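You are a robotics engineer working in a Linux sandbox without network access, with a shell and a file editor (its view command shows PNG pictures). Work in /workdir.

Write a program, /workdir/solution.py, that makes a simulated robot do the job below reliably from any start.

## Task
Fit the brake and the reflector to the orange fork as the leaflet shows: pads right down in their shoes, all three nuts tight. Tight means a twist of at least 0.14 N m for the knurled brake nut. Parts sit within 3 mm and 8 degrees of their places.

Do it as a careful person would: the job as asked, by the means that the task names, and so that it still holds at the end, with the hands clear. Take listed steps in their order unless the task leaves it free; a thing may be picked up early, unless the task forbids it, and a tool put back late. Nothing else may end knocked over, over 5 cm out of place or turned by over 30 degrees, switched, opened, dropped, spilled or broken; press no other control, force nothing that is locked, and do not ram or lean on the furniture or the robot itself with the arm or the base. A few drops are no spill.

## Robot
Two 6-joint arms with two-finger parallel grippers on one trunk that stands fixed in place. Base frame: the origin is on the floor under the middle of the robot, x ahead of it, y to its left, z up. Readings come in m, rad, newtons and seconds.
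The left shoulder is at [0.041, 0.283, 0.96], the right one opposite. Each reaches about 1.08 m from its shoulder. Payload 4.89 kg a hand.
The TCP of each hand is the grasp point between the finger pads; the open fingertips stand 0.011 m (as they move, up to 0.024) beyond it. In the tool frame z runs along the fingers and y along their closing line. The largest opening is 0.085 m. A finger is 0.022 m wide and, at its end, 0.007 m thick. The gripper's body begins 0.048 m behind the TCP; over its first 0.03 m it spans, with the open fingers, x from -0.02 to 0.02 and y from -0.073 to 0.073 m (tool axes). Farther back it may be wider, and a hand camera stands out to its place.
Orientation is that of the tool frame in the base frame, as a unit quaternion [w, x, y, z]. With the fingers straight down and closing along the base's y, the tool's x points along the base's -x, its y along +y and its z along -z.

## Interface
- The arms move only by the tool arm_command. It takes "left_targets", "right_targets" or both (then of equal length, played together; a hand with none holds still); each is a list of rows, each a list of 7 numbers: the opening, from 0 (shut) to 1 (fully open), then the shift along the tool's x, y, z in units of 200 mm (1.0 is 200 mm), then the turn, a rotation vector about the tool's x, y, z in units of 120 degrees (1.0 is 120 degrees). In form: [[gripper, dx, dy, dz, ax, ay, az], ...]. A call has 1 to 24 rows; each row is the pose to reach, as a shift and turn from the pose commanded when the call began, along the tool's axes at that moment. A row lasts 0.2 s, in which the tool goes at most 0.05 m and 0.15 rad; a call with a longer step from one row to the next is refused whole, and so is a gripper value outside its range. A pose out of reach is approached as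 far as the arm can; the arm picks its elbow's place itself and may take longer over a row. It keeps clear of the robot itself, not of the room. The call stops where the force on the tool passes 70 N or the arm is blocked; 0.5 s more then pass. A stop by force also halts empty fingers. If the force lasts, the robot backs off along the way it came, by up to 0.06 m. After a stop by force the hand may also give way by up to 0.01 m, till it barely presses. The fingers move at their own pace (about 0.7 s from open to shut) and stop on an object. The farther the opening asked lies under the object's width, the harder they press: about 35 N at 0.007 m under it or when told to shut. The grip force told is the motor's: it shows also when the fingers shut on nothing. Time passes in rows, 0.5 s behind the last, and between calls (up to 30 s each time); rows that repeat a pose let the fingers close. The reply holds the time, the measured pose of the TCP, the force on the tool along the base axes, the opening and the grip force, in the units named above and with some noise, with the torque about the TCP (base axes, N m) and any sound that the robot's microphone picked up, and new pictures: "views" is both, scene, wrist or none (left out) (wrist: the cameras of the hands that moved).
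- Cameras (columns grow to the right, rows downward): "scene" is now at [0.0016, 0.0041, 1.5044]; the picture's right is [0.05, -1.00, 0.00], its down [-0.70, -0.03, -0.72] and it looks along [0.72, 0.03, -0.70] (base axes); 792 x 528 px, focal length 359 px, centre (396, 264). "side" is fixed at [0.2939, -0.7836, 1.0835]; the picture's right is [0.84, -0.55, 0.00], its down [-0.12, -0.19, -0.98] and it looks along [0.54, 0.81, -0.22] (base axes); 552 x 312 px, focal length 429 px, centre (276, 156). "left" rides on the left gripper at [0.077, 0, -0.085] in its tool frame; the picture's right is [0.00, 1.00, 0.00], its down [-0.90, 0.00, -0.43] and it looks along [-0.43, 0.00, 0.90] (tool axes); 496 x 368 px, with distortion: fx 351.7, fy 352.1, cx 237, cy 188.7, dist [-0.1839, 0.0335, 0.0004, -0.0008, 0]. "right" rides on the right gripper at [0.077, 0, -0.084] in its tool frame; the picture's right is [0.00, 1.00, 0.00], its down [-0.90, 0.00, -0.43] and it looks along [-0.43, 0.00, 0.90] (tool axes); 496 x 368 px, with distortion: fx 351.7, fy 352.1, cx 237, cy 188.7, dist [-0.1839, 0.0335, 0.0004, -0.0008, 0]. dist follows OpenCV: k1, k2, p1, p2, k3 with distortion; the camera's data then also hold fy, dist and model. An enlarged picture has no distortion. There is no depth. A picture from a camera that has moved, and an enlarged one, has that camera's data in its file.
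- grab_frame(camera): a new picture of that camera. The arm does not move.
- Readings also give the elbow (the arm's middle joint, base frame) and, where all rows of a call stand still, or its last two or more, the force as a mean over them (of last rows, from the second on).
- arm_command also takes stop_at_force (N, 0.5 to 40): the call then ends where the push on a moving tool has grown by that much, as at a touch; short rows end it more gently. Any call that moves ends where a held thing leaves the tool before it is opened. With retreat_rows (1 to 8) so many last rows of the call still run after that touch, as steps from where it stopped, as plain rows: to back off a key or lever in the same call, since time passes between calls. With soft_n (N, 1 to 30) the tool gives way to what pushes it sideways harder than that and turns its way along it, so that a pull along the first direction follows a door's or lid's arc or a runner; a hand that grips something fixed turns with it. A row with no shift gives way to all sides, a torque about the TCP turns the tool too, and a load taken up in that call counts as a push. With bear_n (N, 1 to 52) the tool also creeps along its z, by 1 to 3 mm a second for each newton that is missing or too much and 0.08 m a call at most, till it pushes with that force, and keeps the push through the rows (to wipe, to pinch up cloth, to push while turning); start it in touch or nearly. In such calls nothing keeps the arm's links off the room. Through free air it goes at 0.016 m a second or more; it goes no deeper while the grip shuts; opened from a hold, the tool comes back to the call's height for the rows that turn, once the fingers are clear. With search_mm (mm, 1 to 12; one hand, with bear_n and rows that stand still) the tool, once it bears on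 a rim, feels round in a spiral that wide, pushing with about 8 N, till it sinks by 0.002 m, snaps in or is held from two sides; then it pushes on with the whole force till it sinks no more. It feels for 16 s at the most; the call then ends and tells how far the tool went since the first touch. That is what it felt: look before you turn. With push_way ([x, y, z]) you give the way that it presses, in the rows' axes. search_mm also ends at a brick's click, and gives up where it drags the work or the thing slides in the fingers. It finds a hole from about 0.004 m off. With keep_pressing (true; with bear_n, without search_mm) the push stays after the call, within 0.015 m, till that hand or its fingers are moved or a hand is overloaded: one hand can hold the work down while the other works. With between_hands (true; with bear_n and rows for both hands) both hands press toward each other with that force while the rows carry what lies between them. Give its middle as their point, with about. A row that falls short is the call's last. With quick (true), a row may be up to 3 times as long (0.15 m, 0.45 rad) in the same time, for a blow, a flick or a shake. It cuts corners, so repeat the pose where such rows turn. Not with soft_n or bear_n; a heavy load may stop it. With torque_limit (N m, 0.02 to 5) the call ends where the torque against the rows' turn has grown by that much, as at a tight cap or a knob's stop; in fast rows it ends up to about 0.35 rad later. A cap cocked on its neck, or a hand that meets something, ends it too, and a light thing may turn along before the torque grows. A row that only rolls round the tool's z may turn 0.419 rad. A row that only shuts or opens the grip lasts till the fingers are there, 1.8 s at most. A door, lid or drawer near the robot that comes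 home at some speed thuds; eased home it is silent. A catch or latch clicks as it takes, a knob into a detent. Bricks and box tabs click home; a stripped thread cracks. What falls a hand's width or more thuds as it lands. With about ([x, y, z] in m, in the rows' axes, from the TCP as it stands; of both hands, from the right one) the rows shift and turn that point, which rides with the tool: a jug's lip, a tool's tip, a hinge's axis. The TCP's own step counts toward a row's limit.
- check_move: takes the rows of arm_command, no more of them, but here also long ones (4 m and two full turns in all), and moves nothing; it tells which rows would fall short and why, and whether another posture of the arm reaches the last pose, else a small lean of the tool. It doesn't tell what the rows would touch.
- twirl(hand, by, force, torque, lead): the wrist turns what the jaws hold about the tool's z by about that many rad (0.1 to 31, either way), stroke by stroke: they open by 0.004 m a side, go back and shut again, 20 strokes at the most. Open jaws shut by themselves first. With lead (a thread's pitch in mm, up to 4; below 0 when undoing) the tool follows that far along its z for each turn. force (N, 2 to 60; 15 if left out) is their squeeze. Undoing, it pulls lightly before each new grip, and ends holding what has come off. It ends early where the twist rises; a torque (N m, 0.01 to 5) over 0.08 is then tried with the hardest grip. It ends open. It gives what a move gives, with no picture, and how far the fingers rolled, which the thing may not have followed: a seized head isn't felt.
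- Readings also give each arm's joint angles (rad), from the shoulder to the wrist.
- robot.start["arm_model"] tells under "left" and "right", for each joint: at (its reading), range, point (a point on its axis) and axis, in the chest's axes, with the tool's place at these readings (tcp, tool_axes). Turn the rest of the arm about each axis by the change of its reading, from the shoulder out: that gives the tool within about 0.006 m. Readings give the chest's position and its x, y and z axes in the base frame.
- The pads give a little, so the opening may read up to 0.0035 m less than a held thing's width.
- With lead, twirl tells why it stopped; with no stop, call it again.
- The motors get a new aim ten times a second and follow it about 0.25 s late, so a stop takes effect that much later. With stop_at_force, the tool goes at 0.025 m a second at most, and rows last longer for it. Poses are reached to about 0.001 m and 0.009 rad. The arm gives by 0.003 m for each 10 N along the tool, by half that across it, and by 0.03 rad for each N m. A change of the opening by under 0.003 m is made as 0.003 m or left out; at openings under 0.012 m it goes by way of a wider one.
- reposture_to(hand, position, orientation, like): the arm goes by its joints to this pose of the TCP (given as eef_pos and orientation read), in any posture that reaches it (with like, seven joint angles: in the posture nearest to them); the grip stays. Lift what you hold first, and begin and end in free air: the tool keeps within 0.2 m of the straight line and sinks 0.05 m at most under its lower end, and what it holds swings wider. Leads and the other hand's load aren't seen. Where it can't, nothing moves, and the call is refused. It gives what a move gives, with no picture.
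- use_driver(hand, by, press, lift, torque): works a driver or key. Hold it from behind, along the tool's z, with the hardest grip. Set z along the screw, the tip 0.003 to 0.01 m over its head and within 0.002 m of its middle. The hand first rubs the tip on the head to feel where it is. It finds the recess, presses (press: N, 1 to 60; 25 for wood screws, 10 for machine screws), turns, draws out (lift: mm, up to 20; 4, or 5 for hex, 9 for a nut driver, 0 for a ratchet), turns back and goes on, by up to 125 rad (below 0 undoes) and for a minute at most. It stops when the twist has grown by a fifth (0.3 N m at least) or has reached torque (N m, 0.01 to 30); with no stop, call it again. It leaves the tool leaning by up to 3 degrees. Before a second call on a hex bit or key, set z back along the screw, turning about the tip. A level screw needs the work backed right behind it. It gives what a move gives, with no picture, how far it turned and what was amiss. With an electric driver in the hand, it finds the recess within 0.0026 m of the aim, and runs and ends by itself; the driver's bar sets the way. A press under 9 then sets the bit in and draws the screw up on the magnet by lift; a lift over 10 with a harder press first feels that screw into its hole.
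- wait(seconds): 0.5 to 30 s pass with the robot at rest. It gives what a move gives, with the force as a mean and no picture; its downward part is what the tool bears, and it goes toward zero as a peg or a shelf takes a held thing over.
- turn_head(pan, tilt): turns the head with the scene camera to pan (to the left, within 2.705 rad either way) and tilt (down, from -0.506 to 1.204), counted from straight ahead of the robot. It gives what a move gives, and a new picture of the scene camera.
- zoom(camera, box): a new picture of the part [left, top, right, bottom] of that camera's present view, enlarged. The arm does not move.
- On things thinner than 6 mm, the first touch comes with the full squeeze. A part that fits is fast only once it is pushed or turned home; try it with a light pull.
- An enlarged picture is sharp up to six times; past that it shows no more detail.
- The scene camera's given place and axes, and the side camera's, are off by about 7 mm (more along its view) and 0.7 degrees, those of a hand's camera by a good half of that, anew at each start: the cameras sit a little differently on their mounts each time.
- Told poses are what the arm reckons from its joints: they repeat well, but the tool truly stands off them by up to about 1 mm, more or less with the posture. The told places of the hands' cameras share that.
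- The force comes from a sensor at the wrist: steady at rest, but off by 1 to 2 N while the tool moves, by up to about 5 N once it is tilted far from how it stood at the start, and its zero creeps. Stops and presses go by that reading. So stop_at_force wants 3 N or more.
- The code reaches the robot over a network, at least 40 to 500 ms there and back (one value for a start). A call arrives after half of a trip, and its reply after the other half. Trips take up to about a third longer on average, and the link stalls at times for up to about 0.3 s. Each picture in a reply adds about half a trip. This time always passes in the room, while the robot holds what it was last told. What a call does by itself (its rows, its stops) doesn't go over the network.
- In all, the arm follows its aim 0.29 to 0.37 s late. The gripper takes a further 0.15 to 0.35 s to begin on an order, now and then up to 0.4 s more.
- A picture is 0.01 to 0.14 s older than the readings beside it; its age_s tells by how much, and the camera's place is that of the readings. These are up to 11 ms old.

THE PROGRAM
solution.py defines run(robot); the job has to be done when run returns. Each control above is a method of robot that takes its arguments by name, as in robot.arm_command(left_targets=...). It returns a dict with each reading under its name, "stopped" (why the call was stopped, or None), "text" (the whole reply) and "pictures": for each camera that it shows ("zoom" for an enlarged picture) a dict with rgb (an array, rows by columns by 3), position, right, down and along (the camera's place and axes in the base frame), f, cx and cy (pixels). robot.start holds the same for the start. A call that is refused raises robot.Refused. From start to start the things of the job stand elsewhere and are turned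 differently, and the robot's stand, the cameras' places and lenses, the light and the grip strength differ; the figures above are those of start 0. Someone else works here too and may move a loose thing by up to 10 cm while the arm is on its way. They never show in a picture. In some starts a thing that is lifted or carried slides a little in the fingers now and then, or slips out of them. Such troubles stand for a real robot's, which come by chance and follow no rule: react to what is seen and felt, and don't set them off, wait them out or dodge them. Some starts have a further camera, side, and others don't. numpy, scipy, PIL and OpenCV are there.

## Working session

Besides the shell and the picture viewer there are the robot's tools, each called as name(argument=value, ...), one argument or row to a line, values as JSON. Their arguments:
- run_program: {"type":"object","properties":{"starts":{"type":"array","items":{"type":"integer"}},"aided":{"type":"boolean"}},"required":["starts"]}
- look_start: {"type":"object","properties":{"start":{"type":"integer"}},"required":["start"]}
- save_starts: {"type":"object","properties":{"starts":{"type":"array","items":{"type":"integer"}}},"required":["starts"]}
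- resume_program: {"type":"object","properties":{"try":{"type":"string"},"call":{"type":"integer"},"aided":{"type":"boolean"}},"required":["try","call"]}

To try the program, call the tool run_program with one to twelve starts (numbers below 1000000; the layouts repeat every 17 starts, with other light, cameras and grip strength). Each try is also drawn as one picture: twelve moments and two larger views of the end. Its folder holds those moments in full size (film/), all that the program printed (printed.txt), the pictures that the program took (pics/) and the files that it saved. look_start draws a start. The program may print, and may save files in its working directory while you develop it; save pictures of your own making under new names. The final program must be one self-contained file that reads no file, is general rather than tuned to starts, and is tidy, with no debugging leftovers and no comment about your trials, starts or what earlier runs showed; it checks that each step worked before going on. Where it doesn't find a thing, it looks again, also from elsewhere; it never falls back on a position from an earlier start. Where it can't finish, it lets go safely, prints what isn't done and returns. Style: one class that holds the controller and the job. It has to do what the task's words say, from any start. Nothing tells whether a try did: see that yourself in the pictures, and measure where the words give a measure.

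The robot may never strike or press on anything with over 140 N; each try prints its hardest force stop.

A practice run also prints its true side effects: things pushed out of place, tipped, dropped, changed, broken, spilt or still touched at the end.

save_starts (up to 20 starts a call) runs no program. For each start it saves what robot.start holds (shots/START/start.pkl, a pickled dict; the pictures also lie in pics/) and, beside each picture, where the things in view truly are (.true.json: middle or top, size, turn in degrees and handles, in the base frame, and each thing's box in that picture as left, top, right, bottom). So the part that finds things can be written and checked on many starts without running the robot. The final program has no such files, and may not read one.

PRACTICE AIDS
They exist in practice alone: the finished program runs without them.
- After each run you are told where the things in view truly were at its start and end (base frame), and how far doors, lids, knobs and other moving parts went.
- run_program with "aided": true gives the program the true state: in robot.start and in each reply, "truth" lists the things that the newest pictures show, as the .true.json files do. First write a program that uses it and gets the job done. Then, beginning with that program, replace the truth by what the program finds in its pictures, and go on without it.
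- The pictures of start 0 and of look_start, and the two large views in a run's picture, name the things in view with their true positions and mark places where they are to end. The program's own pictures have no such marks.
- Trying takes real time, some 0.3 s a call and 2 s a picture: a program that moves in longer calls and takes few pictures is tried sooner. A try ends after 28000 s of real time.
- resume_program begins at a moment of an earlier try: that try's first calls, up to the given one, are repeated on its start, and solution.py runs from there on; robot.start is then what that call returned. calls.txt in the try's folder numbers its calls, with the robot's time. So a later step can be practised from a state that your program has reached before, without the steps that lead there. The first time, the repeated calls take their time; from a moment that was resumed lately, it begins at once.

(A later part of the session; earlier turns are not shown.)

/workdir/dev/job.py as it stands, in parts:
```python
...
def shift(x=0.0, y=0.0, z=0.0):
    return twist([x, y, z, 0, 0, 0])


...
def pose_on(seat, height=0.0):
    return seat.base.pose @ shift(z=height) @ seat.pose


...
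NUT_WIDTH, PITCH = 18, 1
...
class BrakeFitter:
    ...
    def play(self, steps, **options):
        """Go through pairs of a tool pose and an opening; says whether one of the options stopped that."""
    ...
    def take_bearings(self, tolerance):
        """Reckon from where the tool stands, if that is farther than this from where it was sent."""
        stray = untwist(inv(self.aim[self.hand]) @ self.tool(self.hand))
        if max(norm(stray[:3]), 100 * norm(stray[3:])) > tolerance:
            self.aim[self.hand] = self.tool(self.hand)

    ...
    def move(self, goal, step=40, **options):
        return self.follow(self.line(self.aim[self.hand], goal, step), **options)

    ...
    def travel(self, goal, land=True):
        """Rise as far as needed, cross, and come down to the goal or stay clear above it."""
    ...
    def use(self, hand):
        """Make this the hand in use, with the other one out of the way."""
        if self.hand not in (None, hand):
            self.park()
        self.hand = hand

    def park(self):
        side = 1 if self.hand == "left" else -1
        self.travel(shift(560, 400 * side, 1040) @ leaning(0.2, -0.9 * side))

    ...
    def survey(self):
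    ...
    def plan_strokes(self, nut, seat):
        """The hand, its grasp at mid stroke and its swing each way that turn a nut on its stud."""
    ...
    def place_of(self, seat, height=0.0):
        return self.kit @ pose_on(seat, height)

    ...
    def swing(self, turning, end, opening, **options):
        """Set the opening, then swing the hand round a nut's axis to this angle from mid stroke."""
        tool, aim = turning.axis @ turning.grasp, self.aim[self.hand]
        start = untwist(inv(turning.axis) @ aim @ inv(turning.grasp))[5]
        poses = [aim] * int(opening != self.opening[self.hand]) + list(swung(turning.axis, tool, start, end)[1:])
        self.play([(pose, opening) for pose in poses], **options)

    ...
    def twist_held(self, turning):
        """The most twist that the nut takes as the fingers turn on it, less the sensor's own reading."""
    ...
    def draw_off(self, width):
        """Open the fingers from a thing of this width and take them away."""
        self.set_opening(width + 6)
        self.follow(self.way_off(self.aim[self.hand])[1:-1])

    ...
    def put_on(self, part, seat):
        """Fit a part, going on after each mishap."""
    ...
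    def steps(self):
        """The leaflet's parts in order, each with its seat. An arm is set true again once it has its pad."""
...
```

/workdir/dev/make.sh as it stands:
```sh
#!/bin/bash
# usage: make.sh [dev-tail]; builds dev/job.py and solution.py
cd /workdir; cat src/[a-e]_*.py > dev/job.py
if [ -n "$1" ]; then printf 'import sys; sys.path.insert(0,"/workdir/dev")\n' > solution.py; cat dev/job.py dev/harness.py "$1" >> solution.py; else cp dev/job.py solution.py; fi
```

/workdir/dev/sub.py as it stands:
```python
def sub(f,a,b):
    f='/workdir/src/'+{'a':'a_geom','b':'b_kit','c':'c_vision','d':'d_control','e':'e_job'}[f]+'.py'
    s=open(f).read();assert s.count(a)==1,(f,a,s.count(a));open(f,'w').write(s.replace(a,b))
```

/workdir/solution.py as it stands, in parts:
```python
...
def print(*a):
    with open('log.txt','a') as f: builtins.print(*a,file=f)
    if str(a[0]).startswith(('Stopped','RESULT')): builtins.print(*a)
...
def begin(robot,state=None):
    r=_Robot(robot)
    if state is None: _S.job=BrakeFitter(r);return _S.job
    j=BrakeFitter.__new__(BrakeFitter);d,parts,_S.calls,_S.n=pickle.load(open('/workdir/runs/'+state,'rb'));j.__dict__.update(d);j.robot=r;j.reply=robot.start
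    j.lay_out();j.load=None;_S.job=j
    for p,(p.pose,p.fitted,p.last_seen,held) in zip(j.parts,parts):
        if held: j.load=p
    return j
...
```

```bash
cd /workdir; cat src/d_control.py
```

```text
# ------------------------------------------------------------------ the robot and the job

class BrakeFitter:
    """Drives the two arms and does the leaflet's steps. A RuntimeError tells of a mishap."""

    def __init__(self, robot):
        self.robot, self.reply = robot, robot.start
        self.aim = {hand: self.tool(hand) for hand in HANDS}
        self.opening = {hand: self.gap(hand) for hand in HANDS}
        self.lens = {hand: robot.start["pictures"][hand] for hand in HANDS}
        self.eye = {hand: inv(self.tool(hand)) @ make_view(self.lens[hand]).told for hand in HANDS}
        self.mount = {hand: np.eye(4) for hand in HANDS}
        self.hand = self.kit = self.load = self.grip = self.width = self.origin = None
        self.lay_out()

    # ---- readings

    def tool(self, hand):
        place, (w, x, y, z) = np.array(self.reply[f"{hand}_eef_pos"]), self.reply[f"{hand}_orientation"]
        return twist(np.r_[1000 * place, Rotation.from_quat([x, y, z, w]).as_rotvec()])

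    def gap(self, hand):
        return 1000 * self.reply[f"{hand}_finger_gap"]

    def force(self):
        return np.array(self.reply[f"{self.hand}_wrist_force"])

    # ---- motion of the hand in use

    def play(self, steps, **options):
        """Go through pairs of a tool pose and an opening; says whether one of the options stopped that."""
        hand = self.hand
        for first in range(0, len(steps), 18):
            batch, back = steps[first:first + 18], inv(self.aim[hand])
            if first:
                batch = [(pose, self.opening[hand]) for pose in self.line(self.aim[hand], batch[0][0], 48)[:-1]] + batch
            rows = [[min(1.0, opening / 85), *(untwist(back @ pose) / np.repeat([200, 120 * DEG], 3)).tolist()]
                    for pose, opening in batch]
            self.reply = self.robot.arm_command(**{f"{hand}_targets": rows}, **options)
            self.aim[hand], self.opening[hand] = batch[-1]
            self.take_bearings(0 if self.reply["stopped"] else 5)
            if self.load is not None and abs(self.gap(hand) - self.width + 1) > 3.5:
                self.lose(self.load, self.tool(hand) @ self.grip)
            if self.reply["stopped"]:
                if not options:
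                    raise RuntimeError(self.reply["stopped"])
                return True
        return False

    def take_bearings(self, tolerance):
        """Reckon from where the tool stands, if that is farther than this from where it was sent."""
        stray = untwist(inv(self.aim[self.hand]) @ self.tool(self.hand))
        if max(norm(stray[:3]), 100 * norm(stray[3:])) > tolerance:
            self.aim[self.hand] = self.tool(self.hand)

    def follow(self, poses, **options):
        return self.play([(pose, self.opening[self.hand]) for pose in poses], **options)

    def line(self, start, goal, step=40):
        """Poses along a straight way, each within one row of the last."""
        way, swing = (goal - start)[:3, 3], untwist(inv(start) @ goal)[3:]
        count = int(max(norm(way) / step, norm(swing) / 0.13)) + 1
        return [shift(*way * part) @ start @ turn(*swing * part) for part in np.arange(1, count + 1) / count]

    def lines(self, stops, step):
        return [pose for a, b in zip(stops, stops[1:]) if abs(a - b).max() > 1e-3 for pose in self.line(a, b, step)]

    def move(self, goal, step=40, **options):
        return self.follow(self.line(self.aim[self.hand], goal, step), **options)

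    def settle(self, goal, grip, size, tolerance):
        """Come down to the goal till a thing of this size, held with this grip, is right over its place."""
        aim, points = goal, carry(grip, np.array([[0, size, 0], [0, -size, 0]]))
        for _ in range(6):
            self.follow(self.line(self.aim[self.hand], shift(z=4) @ aim) + [shift(z=2) @ aim, aim])
            tool = self.tool(self.hand)
            miss = norm((carry(tool, points) - carry(goal, points))[:, :2], axis=1).max()
            if miss < tolerance:
                break
            aim = self.aim[self.hand] @ twist(0.8 * untwist(inv(tool) @ goal))
        if miss > 2.5:
            raise RuntimeError("the hand can't get over its place")

    def set_opening(self, opening):
        self.play([(self.aim[self.hand], opening)])

    def crossing(self, start, goal):
        """Poses between two in free air, spinning the way round that the last joint allows."""
        leans, spins = [], []
        for pose in (start, goal):
            hinge = np.cross(-UP, pose[:3, 2])
            leans.append(unit(hinge) * np.arctan2(norm(hinge), -pose[2, 2]))
            upright = turn(*-leans[-1]) @ pose
            spins.append(np.arctan2(upright[1, 0], upright[0, 0]))
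        way, swing = (goal - start)[:3, 3], leans[1] - leans[0]
        for spin in (spins[1] - spins[0] + np.pi) % (2 * np.pi) - np.pi + np.array([0, -2, 2]) * np.pi:
            count = int(max(norm(way) / 36, (norm(swing) + abs(spin)) / 0.13)) + 1
            poses = np.array([shift(*start[:3, 3] + way * part) @ turn(*leans[0] + swing * part)
                              @ turn(z=spins[0] + spin * part) @ turn(x=np.pi)
                              for part in np.linspace(0, 1, count + 1)])
            if abs(np.diff(posture(self.hand, poses)[0])).max() < 1.5:
                return poses
        raise RuntimeError("the wrist has no way to its next pose")

    def travel(self, goal, land=True):
        """Rise as far as needed, cross, and come down to the goal or stay clear above it."""
        start = self.aim[self.hand]
        level, cloud = self.crossing(start, goal), self.obstacles()
        gap, room = (85, 7) if self.load is None else (self.gap(self.hand), 11)
        for floor in min(start[2, 3], goal[2, 3]) + np.arange(0, 301, 15):
            poses = level.copy()
            poses[:, 2, 3] = np.maximum(poses[:, 2, 3], floor)
            for _ in range(40):
                poses[posture(self.hand, poses)[1] < 2, 0, 3] -= 3
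            if self.kit is None or all(self.clearance(self.hand, inv(self.kit) @ pose, gap, cloud, self.load) > room
                                       for pose in [poses[-1], *self.lines(poses, 12)]):
                break
        self.follow(self.lines([start, *poses] + [goal] * land, 45))
        self.take_bearings(1)

    def use(self, hand):
        """Make this the hand in use, with the other one out of the way."""
        if self.hand not in (None, hand):
            self.park()
        self.hand = hand

    def park(self):
        side = 1 if self.hand == "left" else -1
        self.travel(shift(560, 400 * side, 1040) @ leaning(0.2, -0.9 * side))

    # ---- keeping clear

    def things(self, *left_out):
        return [thing for thing in self.fixtures + self.parts
                if thing.pose is not None and not any(thing is other for other in (self.load, *left_out))]

    def obstacles(self, *left_out):
        return np.vstack([carry(thing.pose, thing.cloud) for thing in self.things(*left_out)])

    def clearance(self, hand, tool, gap, cloud, load=None):
        """About how far the hand and wrist stay from the cloud and the ground, all in the kit's frame.

        The ground counts as 1 mm lower, since the fingertips may touch it.
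        """
        middles, halves, corners = hand_boxes(round(gap))
        joints = carry(inv(self.kit), wrist_joints(hand, self.kit @ tool))
        lowest = np.vstack([carry(tool, corners), joints - 62 * UP, joints + [62, 62, 0], joints - [62, 0, 0]])
        least = (lowest[:, 2] - ground(lowest)).min() + 1
        low = cloud[cloud[:, 2] > lowest[:, 2].min() - 12]
        if len(low):
            x, y, z = carry(inv(tool), low).T
            near = (abs(x) < 112) & (abs(y) < 112) & (z < 36)
            near = np.array([x[near], abs(y[near]), z[near]])
            least = min(least, cdist(joints, low).min() - 62)
            least = (abs(near - middles[..., None]) - halves[..., None]).max(1).min(initial=least)
        if load is not None:
            held = tool @ self.grip
            least = min(least, heights(load, held).min(), self.part_clearance(load, held, cloud))
        return least

    def part_clearance(self, part, pose, cloud):
        near = carry(inv(pose), cloud[norm(cloud - (pose @ part.middle)[:3, 3], axis=1) < part.size + 15])
        return outside(part.shape.solids, near).min(initial=15)

    # ---- looking

    def look(self, point=None, half=None):
        """A view from the hand in use, whole or enlarged to show `half` mm each way from a point."""
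        hand, lens = self.hand, self.lens[self.hand]
        size = np.array(lens["rgb"].shape[1::-1], float)
        centre = extent = size / 2
        if point is not None:
            local = carry(inv(self.tool(hand) @ self.eye[hand] @ self.mount[hand]), point[None])[0]
            flat = local[:2] / local[2]
            bent = flat * (1 + lens["dist"][0] * (flat @ flat) + lens["dist"][1] * (flat @ flat) ** 2)
            extent = size * np.clip(lens["f"] * half / local[2] / size[1], 1 / 11, 0.5)
            centre = np.clip(bent * lens["f"] + [lens["cx"], lens["cy"]], extent, size - extent)
        shown = self.robot.zoom(camera=hand, box=[*(centre - extent).tolist(), *(centre + extent).tolist()])
        screens = [(fingers(self.gap(hand) - 1.6), self.tool(hand))]
        if self.load is not None:
            screens.append((self.load.shape, self.tool(hand) @ self.grip))
        return make_view(shown["pictures"]["zoom"], self.mount[hand], screens)

    def vantages(self, hand, point, distance):
        """Tool poses that the hand can take with its camera on a point, from unlike sides, and farther off at need."""
        side, cloud, unused = (-1 if hand == "left" else 1), self.obstacles(), list(VANTAGES)
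        for back in (0, 50, 110, 180):
            for lean, heading, farther in list(unused):
                pose = leaning(lean * DEG, side * heading * DEG)
                pose = shift(*point - (pose @ self.eye[hand] @ shift(z=distance * (1 + farther) + back))[:3, 3]) @ pose
                if reach(hand, pose) > 4 and self.clearance(hand, inv(self.kit) @ pose, 85, cloud) > 20:
                    unused.remove((lean, heading, farther))
                    yield pose

    def inspect(self, point, half, count, distance=210):
        """Views of a point of the kit's frame from several sides."""
        point, views = carry(self.kit, np.array([point]))[0], []
        if self.load is None:
            self.opening[self.hand] = 85
        for pose in itertools.islice(self.vantages(self.hand, point, distance), count):
            self.travel(pose)
            views.append(self.look(point, half))
        return views

    def look_twice(self, tool, point, half):
        """Two views of a point from either side of a tool pose, drawn back so that the fingers hide little."""
        views = []
        for back, aside in ((45, 30), (30, -25)):
            self.travel(shift(*aside * unit(tool[:2, 1]) - back * unit(tool[:2, 0])) @ tool, land=False)
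            views.append(self.look(point, half))
        return views

    def screens(self, *left_out):
        """What on the board may hide a thing from the camera."""
        return [(thing.shape, self.kit @ thing.pose) for thing in self.things(*left_out)]
```

```bash
cd /workdir; cat dev/harness.py | head -120; cat dev/full.py; grep -n "TIGHT\|twist=" src/*.py; cat dev/sub.py
```

```text
# ================= dev harness
import pickle,time,os,traceback,inspect as _ins
np.set_printoptions(precision=2,suppress=True,linewidth=170)
import builtins
def print(*a):
    with open('log.txt','a') as f: builtins.print(*a,file=f)
    if str(a[0]).startswith(('Stopped','RESULT')): builtins.print(*a)
_S=Record(n=0,calls=0,job=None,t0=time.time(),truth=[])
def _draw(view,items,screens=(),up=1.):
    im=(255*(view.rgb/255.)**.75).astype('u1')
    for m,T,col in items:
        k=visible(view,m,T,screens);uv=project(view,carry(T,m.points[k]))
        for u,v in uv: cv2.circle(im,(int(u*16),int(v*16)),12,col,-1,cv2.LINE_AA,4)
    return im
_fit=fit
def _things(r):
    T=r.get('truth')
    return [] if not T else T['things'] if isinstance(T,dict) else T
def _err(shape,T):
    j=_S.job;p=[p for p in j.parts if p.shape is shape]
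    if not p or j.kit is None: return ''
    p=p[0];c=carry(T,((shape.points.min(0)+shape.points.max(0))/2)[None])[0]
    L=[t for t in _S.truth if p.name.split()[0] in t['name'] and not(p.name=='booster' and 'sleeve' in t['name']) and not(p.name=='reflector' and 'nut' in t['name'])]
    if not L: return ''
    t=min(L,key=lambda t:norm(1000*np.array(t['centre'])-c));e=(c-1000*np.array(t['centre']))@j.kit[:3,:3]
    yw='' if p.is_round else f" dyaw {(np.degrees(np.arctan2(T[1,0],T[0,0]))-t['yaw']+180)%360-180:.0f}"
    return f"err {np.round(e,1)}{yw} tilt {np.degrees(np.arccos(T[2,2].clip(-1,1))):.0f}/{t.get('tilt')}"
def fit(views,shape,guess,slack,about=None,screens=()):
    T,q=_fit(views,shape,guess,slack,about,screens);_S.n+=1
    f=_ins.currentframe().f_back;who=f.f_code.co_name
    while who.startswith('<') or who=='measure_part': f=f.f_back;who=f.f_code.co_name
    ab=guess if about is None else about;d=untwist(inv(ab)@T@inv(guess)@ab)*[1,1,1,57.3,57.3,57.3]
    print(f'  fit{_S.n:03d} {who} q={q:.2f}',np.round(d,1),_err(shape,T))
    if views: cv2.imwrite(f'f{_S.n:03d}_{who}.jpg',_draw(views[0],[(shape,T,(0,255,0))],screens)[...,::-1],[1,88])
    _S.ml=who=='measure_load' and getattr(_S,'mlc',None)!=_S.calls
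    if _S.ml: _S.mlc=_S.calls
    if (_S.ml if who=='measure_load' else q<.5 and who!='measure_loose'): pickle.dump(([Record(**{**v.__dict__,'edges':None,'image':None}) for v in views],shape,guess,slack,about,screens),open(f'f{_S.n:03d}.pkl','wb'))
    return T,q
class _Robot:
    def __init__(s,r): s._r=r;s.start=r.start;s.Refused=r.Refused
    def __getattr__(s,k):
        def f(**a):
            r=getattr(s._r,k)(**a);_S.calls+=1
            if _things(r): _S.truth=_things(r)
            if r.get('stopped'): print(f'  STOP call {_S.calls}:',r['stopped'][:110])
            if 'sound' in r or 'hear' in r.get('text','').lower(): print(f'  SOUND call {_S.calls}:',r.get('sound'))
            return r
        return f
def _trace(name):
    g=getattr(BrakeFitter,name,None)
    if g is None: return
    def f(s,*a,**k):
        t=time.time()
        try: r=g(s,*a,**k)
        except (RuntimeError,LookupError) as e:
            if not hasattr(e,'told'): e.told=1;print(f'{_S.calls} t={s.reply["time_s"]:.0f} TROUBLE in {name}: {e}'+('' if type(e) in(RuntimeError,LookupError) else traceback.format_exc()))
            raise
        arg=' '.join(x.name for x in a if hasattr(x,'name'))
        if name=='route' and r is None: txt='NONE'
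        elif name in('plan','route'):
            txt= f'cost {r.cost:.2f} {r.hand} w{r.width} seat {r.seat.base.name} '
            if r.cost<np.inf:
                txt+=f'g{np.round(carry(r.grasp,PINCH[None])[0])} '
                for T in (s.kit@(a[1] if name=='plan' else a[0].pose)@r.turned@r.grasp,s.kit@pose_on(r.seat)@r.spin@r.grasp):
                    txt+=f'[lean {np.degrees(np.arccos(-T[2,2].clip(-1,1))):.0f} az {np.degrees(np.arctan2(T[1,2],T[0,2])):.0f} camz {T[2,0]:.1f} spare {reach(r.hand,T):.0f}]'
        elif name=='plan_strokes': T=s.kit@a[1].base.pose@a[1].pose@r.grasp;txt=f'{r.hand} swing {r.swing/DEG:.0f} lean {np.degrees(np.arccos(-T[2,2].clip(-1,1))):.0f} az {np.degrees(np.arctan2(T[1,2],T[0,2])):.0f} camz {T[2,0]:.1f} spare {reach(r.hand,T):.0f}'
        else: txt='' if r is None else f'{len(r)} found' if isinstance(r,list) else str(r)[:60]
        if name in('put_on','survey'): save(s)
        if name=='check_seat': txt=f'off {np.round(offset(a[0],a[1])*[1,1,1,57.3,57.3,57.3],1)}'
        h=s.hand;print(f'{_S.calls} t={s.reply["time_s"]:.0f} {name} {arg}: {txt}'+('' if name in('plan','route') else f' gap {s.gap(h):.1f} F {s.force()}')+(f' h {s.height_over(a[0]):.1f}' if name in('slide','insert') else '')+f' ({time.time()-t:.0f}s)')
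        return r
    setattr(BrakeFitter,name,f)
for _n in 'survey calibrate find_kit spot route take line_up slide bear_down insert check_seat put_on screw search confirm nudge recover plan_strokes catch_thread twist_held'.split(): _trace(_n)
_KEEP='aim opening lens eye mount hand kit grip width'.split()
def save(j):
    d={k:getattr(j,k,None) for k in _KEEP};parts=[(p.pose,p.fitted,p.last_seen,p is j.load) for p in j.parts]
    pickle.dump((d,parts,_S.calls,_S.n),open(f'state{_S.calls}.pkl','wb'));print('SAVED',_S.calls)
def begin(robot,state=None):
    r=_Robot(robot)
    if state is None: _S.job=BrakeFitter(r);return _S.job
    j=BrakeFitter.__new__(BrakeFitter);d,parts,_S.calls,_S.n=pickle.load(open('/workdir/runs/'+state,'rb'));j.__dict__.update(d);j.robot=r;j.reply=robot.start
    j.lay_out();j.load=None;_S.job=j
    for p,(p.pose,p.fitted,p.last_seen,held) in zip(j.parts,parts):
        if held: j.load=p
    return j
def show(j,tag=''):
    h=j.hand;print(tag,_S.calls,'tcp',(inv(j.kit)@j.tool(h))[:3,3],'F',j.force(),'T',np.round(j.reply[h+'_torque'],3).tolist(),'gap',round(j.gap(h),1),j.reply[h+'_grasp_force'])
def snap(j,name,point=None,half=None):
    v=j.look(None if point is None else carry(j.kit,np.array([point],float))[0],half);cv2.imwrite(name+'.jpg',_draw(v,[])[...,::-1]);return v
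def tru(j):
    r=j.robot.grab_frame(camera=j.hand)
    for t in r['truth']['things'] if isinstance(r['truth'],dict) else r['truth']:
        if 'nut' in t['name'] and t['centre'][2]>.8: print('   truth',t['centre'],t['yaw'],t['tilt'])
def yaw(j,point):
    r=j.robot.grab_frame(camera=j.hand);T=r['truth']['things'] if isinstance(r['truth'],dict) else r['truth']
    T=[t for t in T if 'nut' in t['name'] and norm(1000*np.array(t['centre'][:2])-point[:2])<10]
    return (T[0]['yaw'],T[0]['centre']) if T else None
def tz(j,axis): return j.reply[f"{j.hand}_torque"][2] + np.cross((j.tool(j.hand) - axis)[:3, 3] / 1000, j.force())[2]
def ang(j,axis,tool): return untwist(inv(axis) @ j.tool(j.hand) @ inv(tool) @ axis)[5]
def verdict(j):
    if 'truth' not in j.robot.start: return
    seen={}
    for x in (20,135):
        j.inspect(np.array([x,0,80]),60,1,260)
        for cam in (j.hand,'scene'):
            r=j.robot.grab_frame(camera=cam)
            for t in r['truth']['things'] if isinstance(r['truth'],dict) else r['truth']: seen[t['name'],tuple(t['centre'])]=t
    jig=[t for t in seen.values() if t['name']=='fork jig']
    K=shift(*1000*np.array(jig[0]['centre'][:2]),739)@turn(z=jig[0]['yaw']*DEG)@shift(-2.5) if jig else j.kit
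    for t in sorted(seen.values(),key=lambda t:t['name']):
        print('TRUE',t['name'],np.round(carry(inv(K),1000*np.array([t['centre']]))[0]),(t['yaw']-(jig[0]['yaw'] if jig else -90)+180)%360-180,t.get('tilt'))
    j.park()
def run(robot):
    j=begin(robot)
    try: j.work()
    except Exception: print('Stopped CRASH',traceback.format_exc()[-600:])
    print('RESULT',sum(p.fitted for p in j.parts),round(time.time()-_S.t0),round(time.process_time()))
    if j.load is None: verdict(j)
src/b_kit.py:89:                      fitted=False, nudges=0, twist=0.0, last_seen=None, misses=[])
src/b_kit.py:159:TIGHT, SURELY_TIGHT = 0.14, 0.165  # N m: the twist asked for, and the same with a margin for the sensor's noise
src/e_job.py:612:            if nut.twist < SURELY_TIGHT:
src/e_job.py:618:        return nut.twist > 0.7 * TIGHT and offset(nut, seat)[2] < 2.5
src/e_job.py:741:            if nut.fitted and nut.twist < TIGHT:
def sub(f,a,b):
    f='/workdir/src/'+{'a':'a_geom','b':'b_kit','c':'c_vision','d':'d_control','e':'e_job'}[f]+'.py'
    s=open(f).read();assert s.count(a)==1,(f,a,s.count(a));open(f,'w').write(s.replace(a,b))
```

```bash
cd /workdir; cat src/a_geom.py | sed -n 1,60p; sed -n 1,175p src/b_kit.py
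```

```text
"""Fit the rim brake and the reflector to the fork in its jig.

Lengths are in mm, angles in rad, and a pose is a 4 x 4 matrix. The kit's frame
lies on the board, midway between the two brake studs, with x toward the crown.
A part's frame lies at its leading end, with z up once it is fitted.
"""
import contextlib
import functools
import itertools
from types import SimpleNamespace as Record

import cv2
import numpy as np
from numpy.linalg import inv, norm
from scipy.optimize import differential_evolution, least_squares
from scipy.spatial.distance import cdist
from scipy.spatial.transform import Rotation

HANDS = ("left", "right")
DEG = np.pi / 180
UP = np.array([0.0, 0.0, 1.0])
LEVEL = np.array([1, 1, 0, 0, 0, 1])  # the shifts and turns that are open to a thing on a table
PINCH = np.array([0.0, 0.0, 17.0])  # where the fingers hold a part, in the tool's frame
# From where a hand looks at things: its lean and inward heading in degrees, and the share added to the distance.
VANTAGES = [(25, 40, 0.2), (50, 35, -0.1), (45, 100, 0.15), (-5, 100, -0.1), (-5, 35, 0.1), (62, 70, 0.1),
            (62, 35, 0.25), (45, 65, -0.1), (25, 75, 0), (55, 5, 0), (75, 50, 0.1)]
SHOULDERS = {"left": np.array([60, 420, 960]), "right": np.array([60, -420, 960])}


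# ------------------------------------------------------------------ poses and arms

def unit(v):
    return v / np.maximum(norm(v, axis=-1, keepdims=True), 1e-12)


def twist(values):
    """Poses from rows of a shift and a rotation vector."""
    values = np.asarray(values, float)
    poses = np.broadcast_to(np.eye(4), values.shape[:-1] + (4, 4)).copy()
    poses[..., :3, :3] = Rotation.from_rotvec(values[..., 3:]).as_matrix()
    poses[..., :3, 3] = values[..., :3]
    return poses


def untwist(pose):
    return np.r_[pose[:3, 3], Rotation.from_matrix(pose[:3, :3]).as_rotvec()]


def shift(x=0.0, y=0.0, z=0.0):
    return twist([x, y, z, 0, 0, 0])


def turn(x=0.0, y=0.0, z=0.0):
    return twist([0, 0, 0, x, y, z])


def from_axes(x, y, z, origin):
    pose = np.eye(4)
    pose[:3] = np.column_stack([x, y, z, origin])
    left, _, right = np.linalg.svd(pose[:3, :3])


# ------------------------------------------------------------------ the kit

def brake_arm(side):
    """The cradle arm has its shoe on the side +1, the clamp arm on the side -1."""
    pieces = [rod(11.5, 0, 16), rod(1.4, -3.3, 0, x=-9),
              prism([(0, -8.4), (42, -7.2), (42, 6.1), (0, 8.4)], 6.9, 16),
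              prism([(42, -7.2), (102.5, 2.2), (102.5, 9.5), (42, 6.1)], 6.9, 16),
              prism(circle(3, 30, 11, 16), 4, 16.3, axes=(0, 2, 1)), box(25.6, 34.4, -13.6, -6, 6.5, 15.5),
              box(21, 39, 16.3, 19.5, -33, 16), box(21, 39, 16.3, 24.1, -35, -33),
              prism([(21, 19.5), (23.5, 19.5), (25, 24.1), (21, 24.1)], -33, 16),
              prism([(39, 19.5), (36.5, 19.5), (35, 24.1), (39, 24.1)], -33, 16),
              box(96, 107.7, 0, 11.8, 5.6, 17) if side > 0 else prism(circle(5.7, 97.6, 5.9, 6), 16, 19.8)]
    return moved(np.diag([1, side, 1, 1]), pieces) + [rim(circle(5.1), 16)]


def pad():
    whole = [(-6, -3.93), (6, -3.93), (3.8, 3.93), (-3.8, 3.93)]
    end = [(-4.8, -3.05), (4.8, -3.05), (2.55, 3.05), (-2.55, 3.05)]
    return [prism(end, 0, 1.8, whole), prism(whole, 2, 58), prism(whole, 58.2, 60, end)]


def booster():
    """Its holes count fourfold, since its outline tells little of how it is turned."""
    angles = np.linspace(-122, 122, 25) * DEG
    spine = np.c_[29.9 + 51.7 * np.cos(angles), 50 * np.sin(angles)]
    out = 8.9 * unit(np.c_[50 * np.cos(angles), 51.7 * np.sin(angles)])
    inner, outer = spine - out, spine + out
    return ([prism([inner[i], outer[i], outer[i + 1], inner[i + 1]], 0, 5) for i in range(len(angles) - 1)]
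            + [piece for y in (-42, 42) for piece in [rod(9, 0, 5, y=y)] + 4 * [rim(circle(3.5, y=y), 5)]])


def reflector():
    body = [(28, -22), (32, -26), (60, -26), (64, -22), (64, 22), (60, 26), (32, 26), (28, 22)]
    return [box(-9, 29, -9, 9, 0, 3), prism(body, 0, 8), box(30.4, 61.5, -23.5, 23.5, 8, 10.1),
            rim(circle(3.5), 3), rim(circle(2.95, 19), 3)]


def ring(radius, height):
    return [rod(radius, 0, height), rim(circle(3.95), height)]


def boss():
    return [box(-14, 12, -11, 11, -5, 0), rod(4, 0, 15.7), rod(3, 15.7, 41.2), rod(3, 41.2, 43, tip=2),
            rim(oblong(-11, -7, -2, 2), 0)]


def crown():
    return [box(-10, 52, -9.4, 9.4, -8, 0), rod(3, 0, 11.5), rod(3, 11.5, 13, tip=2), rod(2.5, 0, 5.5, x=19)]


def rest():
    return [rod(6, 0, 42), rod(4, 42, 50), box(69, 81, -15, 15, 0, 47)]


def pocket():
    return [box(-11, 11, -8.7, 8.7, 0, 14), rim(oblong(-7, 7, -4.7, 4.7), 14)]


def peg():
    return [rod(5.2, 0, 12), rod(2.6, 12, 14.5, tip=2.2)]


def tubes(radius, height, *bends):
    """Level tubes from each point of the board to the next."""
    return [moved(shift(x0, y0, height) @ turn(z=np.arctan2(y1 - y0, x1 - x0)) @ turn(y=np.pi / 2),
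                  [prism(circle(radius, corners=16), 0, np.hypot(x1 - x0, y1 - y0))])[0]
            for (x0, y0), (x1, y1) in zip(bends, bends[1:])]


def make_thing(name, pieces, pose, **more):
    """Something on the board, with a thinned cloud of its points for keeping clear of it."""
    shape = make_shape(pieces)
    cloud = shape.points[np.unique(np.round(shape.points / 2), axis=0, return_index=True)[1]]
    return Record(name=name, pieces=pieces, shape=shape, pose=pose, cloud=cloud, **more)


def make_part(name, pieces, colour, home, sites, stands=(), marks=((0, 0, 0),), sight=0.0, is_round=False, flip=None,
              lying=(np.eye(4),), propped=(), cants=()):
    """A loose part. Each site is a frame between two faces to grip, with x across them, their distance and a cost.

    As it is fitted, the camera should see its marks, looking `sight` away from straight down. It is the same
    again after a `flip`. It rests on the board at the tilts `lying`, and against something at those `propped`.
    The closing fingers may turn it by one of the `cants`.
    """
    part = make_thing(name, pieces, home, colour=colour, sites=sites, stands=stands, marks=np.array(marks, float),
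                      sight=sight, is_round=is_round, cants=cants,
                      fitted=False, nudges=0, twist=0.0, last_seen=None, misses=[])
    part.filling = filling(part.shape, 70)
    part.middle = shift(*part.filling.mean(0))
    part.size = norm(part.shape.points - part.middle[:3, 3], axis=1).max()
    part.spins = np.array([turn(z=count * SPIN) for count in range(round(2 * np.pi / SPIN) if is_round else 1)])
    part.flips = [np.eye(4)] if flip is None else [np.eye(4), flip]
    part.lying, part.propped = ([grounded(part, tilt) for tilt in tilts] for tilts in (lying, propped))
    return part


def grounded(part, tilt):
    """The pose of a part at this tilt with its middle over the origin and its lowest point at no height."""
    pose = tilt @ inv(part.middle)
    return shift(z=-carry(pose, part.cloud)[:, 2].min()) @ pose


def squared(part, pose):
    """The pose tipped about the part's middle to the nearest tilt at which it lies or stands."""
    alike = np.vstack([pose @ flip @ part.spins for flip in part.flips])
    ups = np.vstack([alike[:, :3, :3] @ lie[2, :3] for lie in part.lying + part.propped])
    up, middle = ups[ups[:, 2].argmax()], shift(*(pose @ part.middle)[:3, 3])
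    return middle @ turn(*unit(np.cross(up, UP)) * np.arccos(min(up[2], 1))) @ inv(middle) @ pose


def make_seat(base, pose, depth, drop=0.0, push=0.0, play=3.5, slew=np.pi, threaded=False):
    """A place on a base, reached straight down through `depth`.

    The last `drop` of that is left to gravity, or else the part is pushed home with `push` newtons.
    A part is on its seat when it shows no more than `play` above it and `slew` askew.
    """
    return Record(base=base, pose=pose, depth=depth, drop=drop, push=push, play=play, slew=slew, threaded=threaded)


def pose_on(seat, height=0.0):
    return seat.base.pose @ shift(z=height) @ seat.pose


def offset(part, seat):
    """The shift and the turn of a part from where it lies on a seat."""
    return untwist(inv(pose_on(seat)) @ part.pose)


def is_caught(part, seat):
    """Whether a part is so far down its way to a seat that it can't fall off."""
    off = offset(part, seat)
    return norm(off[:2]) < 3 and -4 < off[2] < seat.depth / 2 + 3


def is_on(part, seat):
    off = offset(part, seat)
    return norm(off[:2]) < 2 and -4 < off[2] < seat.play and abs(off[5]) <= seat.slew * (1 + part.nudges)


def ground(points, margin=4):
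    """The height to stay above at these points of the kit's frame, allowing for clutter off the board."""
    x, y = points[..., 0], points[..., 1]
    on_plate, on_board = ((abs(x - x0) < half_x + margin) & (abs(y - y0) < half_y + margin)
                          for x0, y0, half_x, half_y in ((20.5, 0, 210.5, 68), (0, -75, 420, 160)))
    zones = [abs(x - 110) > 800, y > 150, (abs(x) > 460) & (y > -60), on_plate, on_board]
    return np.select(zones, [1000, 260, 130, 6, 0], -9)


def heights(part, pose):
    """How far above the ground the points of a part lie, with the benefit of the doubt near an edge."""
    points = carry(pose, part.cloud)
    return points[:, 2] - ground(points, -3)


BENCH_HEIGHT = 740
NUT_WIDTH, PITCH = 18, 1
TIGHT, SURELY_TIGHT = 0.14, 0.165  # N m: the twist asked for, and the same with a margin for the sensor's noise
REGRIP_COST, MAKESHIFT_COST = 2, 3
ALONG_Y, ALONG_Z = turn(z=np.pi / 2), turn(y=np.pi / 2)  # these lay a frame's x along another axis
# Where on the finger pads a part may be held: across them, how far from their tips, and at what cost.
HOLDS = [(0, 4, 0.5), (0, 8, 0), (0, 14, 0), (6, 5, 0.3), (-6, 5, 0.3), (4, 7, 0.07), (-4, 7, 0.07),
         (8.5, 2, 1.5), (-8.5, 2, 1.5)]
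TIP_HOLDS, CORNER_HOLDS = [(0, 1, 3.5)], [(11.2, 1.4, 4), (-11.2, 1.4, 4)]
SPIN, FIRST_TURN = 7.5 * DEG, 30 * DEG
NEAR, FAR, CROWN = shift(0, -42, 66), shift(0, 42, 66), shift(135, 0, 68)
STUDS = moved(NEAR, boss()) + moved(FAR, boss()) + moved(CROWN, crown())
LEGS = [tube for side in (-1, 1) for tube in tubes(11.5, 48, *np.array(
    [(-220, 52), (55, 47), (100, 41), (115, 34), (124, 20), (126, 0)]) * [1, side])]
PLATE = [box(-190, 231, -68, 68, 0, 6)]
JIG = (LEGS + PLATE + tubes(19, 48, (120, 0), (150, 0)) + tubes(15, 48, (150, 0), (260, 0))
       + [box(75, 87, -7, 7, 6, 96), box(205, 219, -18, 18, 6, 66), box(201, 225, -22, 22, 6, 46)]
       + [box(-165, -137, y - 16, y + 16, 6, 68) for y in (-51, 51)]
       + [box(-260, -220, y - 4, y + 4, 34, 66) for y in (-52, 52)])
```

```bash
cd /workdir/dev; cat > /tmp/ed.py <<'EOF'
from sub import sub
sub('e', '''        self.play([(pose, opening) for pose in poses], **options)

    def run_down''', '''        return self.play([(pose, opening) for pose in poses], **options)

    def stroke(self, turning, opening, limit):
        """Swing back open, then clockwise at this opening; says whether the twist against that reached the limit."""
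        self.swing(turning, turning.swing, NUT_WIDTH + 6)
        self.take_bearings(0.7)
        return self.swing(turning, -turning.swing, opening, torque_limit=limit)

    def run_down''')
sub('e', '''            self.swing(turning, turning.swing, NUT_WIDTH + 6)
            self.take_bearings(0.7)
            self.swing(turning, -turning.swing, 0, torque_limit=0.45)
''', '''            self.stroke(turning, 0, 0.45)
''')
sub('e', '''    def reach_nut(self, nut, seat):''', '''    def stalls(self, turning):
        """Whether a brisk stroke, which bites harder than a slow one, meets the full twist on top of an idle one's."""
        return any(not self.stroke(turning, NUT_WIDTH + 6, idle) and self.stroke(turning, 0, TIGHT + idle)
                   for idle in (0.02, 0.025, 0.03, 0.04, 0.06))

    def reach_nut(self, nut, seat):''')
sub('e', '''                nut.twist = max(nut.twist, self.twist_held(turning))
''', '''                nut.twist = max(nut.twist, self.twist_held(turning))
        if SEATED < nut.twist < TIGHT and self.stalls(turning):
            nut.twist = TIGHT
''')
sub('e', 'nut.twist > 0.7 * TIGHT and', 'nut.twist > SEATED and')
sub('b', '''TIGHT, SURELY_TIGHT = 0.14, 0.165  # N m: the twist asked for, and the same with a margin for the sensor's noise
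''', '''# Twists in N m: one that only a seated nut takes, the one asked for, and that with a margin for the sensor's noise.
SEATED, TIGHT, SURELY_TIGHT = 0.098, 0.14, 0.165
''')
EOF
python3 /tmp/ed.py 2>&1 || (cp /tmp/ed.py ed_tmp.py && python3 ed_tmp.py && rm ed_tmp.py); grep -n "def swung" -A8 ../src/a_geom.py
cat > y9.py <<'EOF'
def run(robot):
    j=begin(robot);st=j.steps();j.survey()
    j.put_on(*st[-2]);st[-2][0].pose=pose_on(st[-2][1])
    nut,seat=st[-1];_s=j.stroke
    def stroke(T,o,l):
        r=_s(T,o,l)
        if l<.4: print('X stroke',o,round(l,3),r)
        return r
    j.stroke=stroke
    j.put_on(nut,seat);print('X twist',nut.twist)
    T=j.reach_nut(nut,seat)
    for _ in range(2): print('X stalls',j.stalls(T))
    j.draw_off(18)
    for nut,seat in st[-4:-2]:
        T=j.plan_strokes(nut,seat);j.use(T.hand);T.axis=j.place_of(seat,12);j.opening[j.hand]=24
        j.travel(shift(z=8)@T.axis@T.grasp);j.move(T.axis@T.grasp,2.5,stop_at_force=5)
        print('X lean',round(np.degrees(np.arccos(-(T.axis@T.grasp)[2,2].clip(-1,1)))),[int(_s(T,24,l)) for l in (.02,.02,.025,.025,.03,.03,.04,.06)])
        j.draw_off(18)
    j.park()
EOF
cd ..; dev/make.sh dev/y9.py; python3 -m py_compile solution.py; awk 'length>120' dev/job.py; diff -r src src_ctx11b
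```

```text
Traceback (most recent call last):
  File "/tmp/ed.py", line 1, in <module>
    from sub import sub
ModuleNotFoundError: No module named 'sub'
70:def swung(axis, pose, start, end, step=0.14):
71-    """A pose turned round the z of `axis` in even steps from one angle to another."""
72-    angles = np.linspace(start, end, int(abs(end - start) / step) + 2)
73-    return axis @ twist(np.outer(angles, [0, 0, 0, 0, 0, 1])) @ inv(axis) @ pose
74-
75-
76-def leaning(lean, heading):
77-    """The tool leaning toward a heading, its closing line level and its camera on top."""
78-    return turn(z=heading) @ turn(y=-lean) @ turn(x=np.pi)
diff -r src/b_kit.py src_ctx11b/b_kit.py
159,160c159
< # Twists in N m: one that only a seated nut takes, the one asked for, and that with a margin for the sensor's noise.
< SEATED, TIGHT, SURELY_TIGHT = 0.098, 0.14, 0.165
---
> TIGHT, SURELY_TIGHT = 0.14, 0.165  # N m: the twist asked for, and the same with a margin for the sensor's noise
diff -r src/e_job.py src_ctx11b/e_job.py
569,575c569
<         return self.play([(pose, opening) for pose in poses], **options)
< 
<     def stroke(self, turning, opening, limit):
<         """Swing back open, then clockwise at this opening; says whether the twist against that reached the limit."""
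<         self.swing(turning, turning.swing, NUT_WIDTH + 6)
<         self.take_bearings(0.7)
<         return self.swing(turning, -turning.swing, opening, torque_limit=limit)
---
>         self.play([(pose, opening) for pose in poses], **options)
582c576,578
<             self.stroke(turning, 0, 0.45)
---
>             self.swing(turning, turning.swing, NUT_WIDTH + 6)
>             self.take_bearings(0.7)
>             self.swing(turning, -turning.swing, 0, torque_limit=0.45)
597,601d592
<     def stalls(self, turning):
<         """Whether a brisk stroke, which bites harder than a slow one, meets the full twist on top of an idle one's."""
<         return any(not self.stroke(turning, NUT_WIDTH + 6, idle) and self.stroke(turning, 0, TIGHT + idle)
<                    for idle in (0.02, 0.025, 0.03, 0.04, 0.06))
< 
624,625d614
<         if SEATED < nut.twist < TIGHT and self.stalls(turning):
<             nut.twist = TIGHT
629c618
<         return nut.twist > SEATED and offset(nut, seat)[2] < 2.5
---
>         return nut.twist > 0.7 * TIGHT and offset(nut, seat)[2] < 2.5
```

run_program(
  starts=[524,525,307,512],
  aided=true,
)

```text
start 524: the program ran to its end; ended at 852 s after 444 calls; force stops 0; side effects: none; picture: runs/042_start524/film.png
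truly, at the start (base frame, m): cradle brake arm middle [0.74, 0.346, 0.769], turned 45.0 degrees; clamp brake arm middle [0.716, -0.28, 0.757], turned 12.0 degrees; brake pad middle [0.71, 0.23, 0.769], turned -90.0 degrees; boss washer middle [0.7, 0.13, 0.752], turned -90.0 degrees; booster sleeve middle [0.755, 0.13, 0.757], turned -90.0 degrees; brake pad middle [0.71, 0.185, 0.769], turned -90.0 degrees; boss washer middle [0.7, 0.082, 0.752], turned -90.0 degrees; booster sleeve middle [0.755, 0.082, 0.757], turned -90.0 degrees; brake booster middle [0.885, 0.409, 0.753], turned -90.0 degrees; white reflector middle [0.885, -0.293, 0.754], turned -90.0 degrees; knurled brake nut middle [0.725, 0.015, 0.756], turned -90.0 degrees; knurled brake nut middle [0.725, -0.035, 0.756], turned -90.0 degrees; knurled brake nut middle [0.725, -0.085, 0.756], turned -90.0 degrees; brake board middle [0.81, 0.065, 0.759], turned -90.0 degrees; fork jig middle [0.885, 0.062, 0.793], turned -90.0 degrees
truly, at the end (base frame, m): cradle brake arm middle [0.689, 0.29, 0.757], turned 37.0 degrees; clamp brake arm middle [0.716, -0.28, 0.757], turned 12.0 degrees; brake pad middle [0.71, 0.23, 0.769], turned -90.0 degrees; boss washer middle [0.7, 0.13, 0.752], turned -90.0 degrees; booster sleeve middle [0.755, 0.13, 0.757], turned -90.0 degrees; brake pad middle [0.71, 0.185, 0.769], turned -90.0 degrees; boss washer middle [0.7, 0.082, 0.752], turned -90.0 degrees; booster sleeve middle [0.755, 0.082, 0.757], turned -90.0 degrees; brake booster middle [0.885, 0.409, 0.753], turned -90.0 degrees; white reflector middle [0.884, -0.097, 0.812], turned -91.0 degrees; knurled brake nut middle [0.725, 0.015, 0.756], turned -90.0 degrees; knurled brake nut middle [0.725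, -0.035, 0.756], turned -90.0 degrees; knurled brake nut middle [0.885, -0.07, 0.815], turned -3.0 degrees

start 525: the program ran to its end; ended at 643 s after 295 calls; force stops 0; side effects: none; picture: runs/042_start525/film.png
truly, at the start (base frame, m): cradle brake arm middle [0.734, 0.479, 0.743], turned 132.0 degrees; clamp brake arm middle [0.713, -0.181, 0.74], turned 81.0 degrees; brake pad middle [0.76, 0.28, 0.769], turned -90.0 degrees; boss washer middle [0.75, 0.18, 0.752], turned -90.0 degrees; booster sleeve middle [0.805, 0.18, 0.757], turned -90.0 degrees; brake pad middle [0.76, 0.235, 0.769], turned -90.0 degrees; boss washer middle [0.75, 0.132, 0.752], turned -90.0 degrees; booster sleeve middle [0.805, 0.132, 0.757], turned -90.0 degrees; brake booster middle [0.935, 0.459, 0.753], turned -90.0 degrees; white reflector middle [0.935, -0.243, 0.754], turned -90.0 degrees; knurled brake nut middle [0.775, 0.065, 0.756], turned -90.0 degrees; knurled brake nut middle [0.775, 0.015, 0.756], turned -90.0 degrees; knurled brake nut middle [0.775, -0.035, 0.756], turned -90.0 degrees
truly, at the end (base frame, m): cradle brake arm middle [0.734, 0.478, 0.743], turned 132.0 degrees; clamp brake arm middle [0.712, -0.181, 0.74], turned 80.0 degrees; brake pad middle [0.76, 0.28, 0.769], turned -90.0 degrees; boss washer middle [0.75, 0.18, 0.752], turned -90.0 degrees; booster sleeve middle [0.805, 0.18, 0.757], turned -90.0 degrees; brake pad middle [0.76, 0.235, 0.769], turned -90.0 degrees; boss washer middle [0.75, 0.132, 0.752], turned -90.0 degrees; booster sleeve middle [0.805, 0.132, 0.757], turned -90.0 degrees; brake booster middle [0.935, 0.458, 0.753], turned -90.0 degrees; white reflector middle [0.939, -0.047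, 0.812], turned -90.0 degrees; knurled brake nut middle [0.775, 0.065, 0.756], turned -90.0 degrees; knurled brake nut middle [0.775, 0.015, 0.756], turned -90.0 degrees; knurled brake nut middle [0.939, -0.02, 0.815], turned 74.0 degrees

start 307: the program ran to its end; ended at 626 s after 309 calls; force stops 0; side effects: none; picture: runs/042_start307/film.png
truly, at the start (base frame, m): cradle brake arm middle [0.704, 0.345, 0.743], turned 90.0 degrees; clamp brake arm middle [0.773, -0.31, 0.745], turned 65.0 degrees; brake pad middle [0.71, 0.23, 0.769], turned -90.0 degrees; boss washer middle [0.7, 0.13, 0.752], turned -90.0 degrees; booster sleeve middle [0.755, 0.13, 0.757], turned -90.0 degrees; brake pad middle [0.71, 0.185, 0.769], turned -90.0 degrees; boss washer middle [0.7, 0.082, 0.752], turned -90.0 degrees; booster sleeve middle [0.755, 0.082, 0.757], turned -90.0 degrees; brake booster middle [0.885, 0.409, 0.753], turned -90.0 degrees; white reflector middle [0.885, -0.293, 0.754], turned -90.0 degrees; knurled brake nut middle [0.725, 0.015, 0.756], turned -90.0 degrees; knurled brake nut middle [0.725, -0.035, 0.756], turned -90.0 degrees; knurled brake nut middle [0.725, -0.085, 0.756], turned -90.0 degrees
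truly, at the end (base frame, m): cradle brake arm middle [0.704, 0.345, 0.743], turned 90.0 degrees; clamp brake arm middle [0.773, -0.31, 0.745], turned 65.0 degrees; brake pad middle [0.71, 0.23, 0.769], turned -90.0 degrees; boss washer middle [0.7, 0.13, 0.752], turned -90.0 degrees; booster sleeve middle [0.755, 0.13, 0.757], turned -90.0 degrees; brake pad middle [0.71, 0.185, 0.769], turned -90.0 degrees; boss washer middle [0.7, 0.082, 0.752], turned -90.0 degrees; booster sleeve middle [0.755, 0.082, 0.757], turned -90.0 degrees; brake booster middle [0.885, 0.409, 0.753], turned -90.0 degrees; white reflector middle [0.885, -0.097, 0.812], turned -91.0 degrees; knurled brake nut middle [0.725, 0.015, 0.756], turned -90.0 degrees; knurled brake nut middle [0.725, -0.035, 0.756], turned -90.0 degrees; knurled brake nut middle [0.885, -0.069, 0.815], turned -117.0 degrees

start 512: the program ran to its end; ended at 649 s after 294 calls; force stops 0; side effects: none; picture: runs/042_start512/film.png
truly, at the start (base frame, m): cradle brake arm middle [0.792, 0.508, 0.743], turned 44.0 degrees; clamp brake arm middle [0.712, -0.169, 0.742], turned 48.0 degrees; brake pad middle [0.76, 0.28, 0.769], turned -90.0 degrees; boss washer middle [0.75, 0.18, 0.752], turned -90.0 degrees; booster sleeve middle [0.805, 0.18, 0.757], turned -90.0 degrees; brake pad middle [0.76, 0.235, 0.769], turned -90.0 degrees; boss washer middle [0.75, 0.132, 0.752], turned -90.0 degrees; booster sleeve middle [0.805, 0.132, 0.757], turned -90.0 degrees; brake booster middle [0.935, 0.459, 0.753], turned -90.0 degrees; white reflector middle [0.935, -0.243, 0.754], turned -90.0 degrees; knurled brake nut middle [0.775, 0.065, 0.756], turned -90.0 degrees; knurled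 brake nut middle [0.775, 0.015, 0.756], turned -90.0 degrees; knurled brake nut middle [0.775, -0.035, 0.756], turned -90.0 degrees
truly, at the end (base frame, m): cradle brake arm middle [0.792, 0.508, 0.743], turned 44.0 degrees; clamp brake arm middle [0.711, -0.168, 0.741], turned 50.0 degrees; brake pad middle [0.76, 0.28, 0.769], turned -90.0 degrees; boss washer middle [0.75, 0.18, 0.752], turned -90.0 degrees; booster sleeve middle [0.805, 0.18, 0.757], turned -90.0 degrees; brake pad middle [0.76, 0.235, 0.769], turned -90.0 degrees; boss washer middle [0.75, 0.132, 0.752], turned -90.0 degrees; booster sleeve middle [0.805, 0.132, 0.757], turned -90.0 degrees; brake booster middle [0.935, 0.459, 0.753], turned -90.0 degrees; white reflector middle [0.941, -0.047, 0.812], turned -90.0 degrees; knurled brake nut middle [0.775, 0.065, 0.756], turned -90.0 degrees; knurled brake nut middle [0.775, 0.015, 0.756], turned -90.0 degrees; knurled brake nut middle [0.941, -0.02, 0.815], turned 73.0 degrees
```

```bash
cd /workdir; for s in 524 525 307 512; do echo == $s; grep -E '^X|twist_held' runs/042_start$s/log.txt | cut -c1-120; done
```

```text
== 524
228 t=490 twist_held : 0.12424633860604556 gap 17.7 F [3.1 1.4 0.4] (64s)
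267 t=556 twist_held : 0.13264800275178007 gap 17.7 F [3.7 1.2 0.1] (55s)
304 t=615 twist_held : 0.10804585957372542 gap 17.7 F [3.4 1.  0.4] (48s)
337 t=660 twist_held : 0.11707976892897319 gap 17.7 F [-0.2 -1.6  2.6] (59s)
370 t=704 twist_held : 0.1319945499537463 gap 17.7 F [-0.1  0.7  1.1] (58s)
X stroke 24 0.02 False
X stroke 0 0.16 True
X twist 0.14
X stroke 24 0.02 True
X stroke 24 0.025 False
X stroke 0 0.165 True
X stalls True
X stroke 24 0.02 False
X stroke 0 0.16 True
X stalls True
X lean 30 [1, 1, 1, 1, 1, 1, 1, 1]
X lean 6 [1, 0, 0, 1, 0, 0, 0, 0]
== 525
209 t=467 twist_held : 0.16554241499749167 gap 17.7 F [ 2.3 -3.7 -1. ] (59s)
X twist 0.16554241499749167
X stroke 24 0.02 True
X stroke 24 0.025 True
X stroke 24 0.03 True
X stroke 24 0.04 False
X stroke 0 0.18 False
X stroke 24 0.06 True
X stalls False
X stroke 24 0.02 True
X stroke 24 0.025 True
X stroke 24 0.03 True
X stroke 24 0.04 True
X stroke 24 0.06 True
X stalls False
X lean 24 [1, 1, 0, 0, 1, 0, 1, 1]
X lean 0 [0, 0, 0, 0, 0, 0, 0, 0]
== 307
199 t=422 twist_held : 0.15247430845132678 gap 18.0 F [ 0.7 -2.   0. ] (57s)
238 t=489 twist_held : 0.18203077884887675 gap 18.0 F [ 0.1 -0.1 -0.3] (62s)
X twist 0.18203077884887675
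X stroke 24 0.02 False
X stroke 0 0.16 True
X stalls True
X stroke 24 0.02 True
X stroke 24 0.025 False
X stroke 0 0.165 True
X stalls True
X lean 30 [1, 1, 1, 1, 1, 1, 1, 1]
X lean 6 [0, 0, 0, 0, 0, 0, 0, 0]
== 512
210 t=479 twist_held : 0.17060021276665915 gap 17.6 F [ 4.4 -1.1 -0.3] (70s)
X twist 0.17060021276665915
X stroke 24 0.02 True
X stroke 24 0.025 True
X stroke 24 0.03 True
X stroke 24 0.04 True
X stroke 24 0.06 True
X stalls False
X stroke 24 0.02 True
X stroke 24 0.025 True
X stroke 24 0.03 True
X stroke 24 0.04 True
X stroke 24 0.06 True
X stalls False
X lean 24 [1, 0, 0, 0, 0, 0, 0, 0]
X lean 0 [0, 0, 0, 0, 0, 0, 0, 0]
```

```bash
cd /workdir; dev/make.sh; rm -rf src_ctx12; cp -r src src_ctx12; cp solution.py solution_043.py; python3 -m py_compile solution.py && echo ok; grep -n "sys.path\|open(\|pickle\|truth" solution.py; python3 -m pyflakes solution.py 2>&1 | head; wc -l solution.py
```

```text
ok
python3.13: No module named pyflakes
1672 solution.py
```

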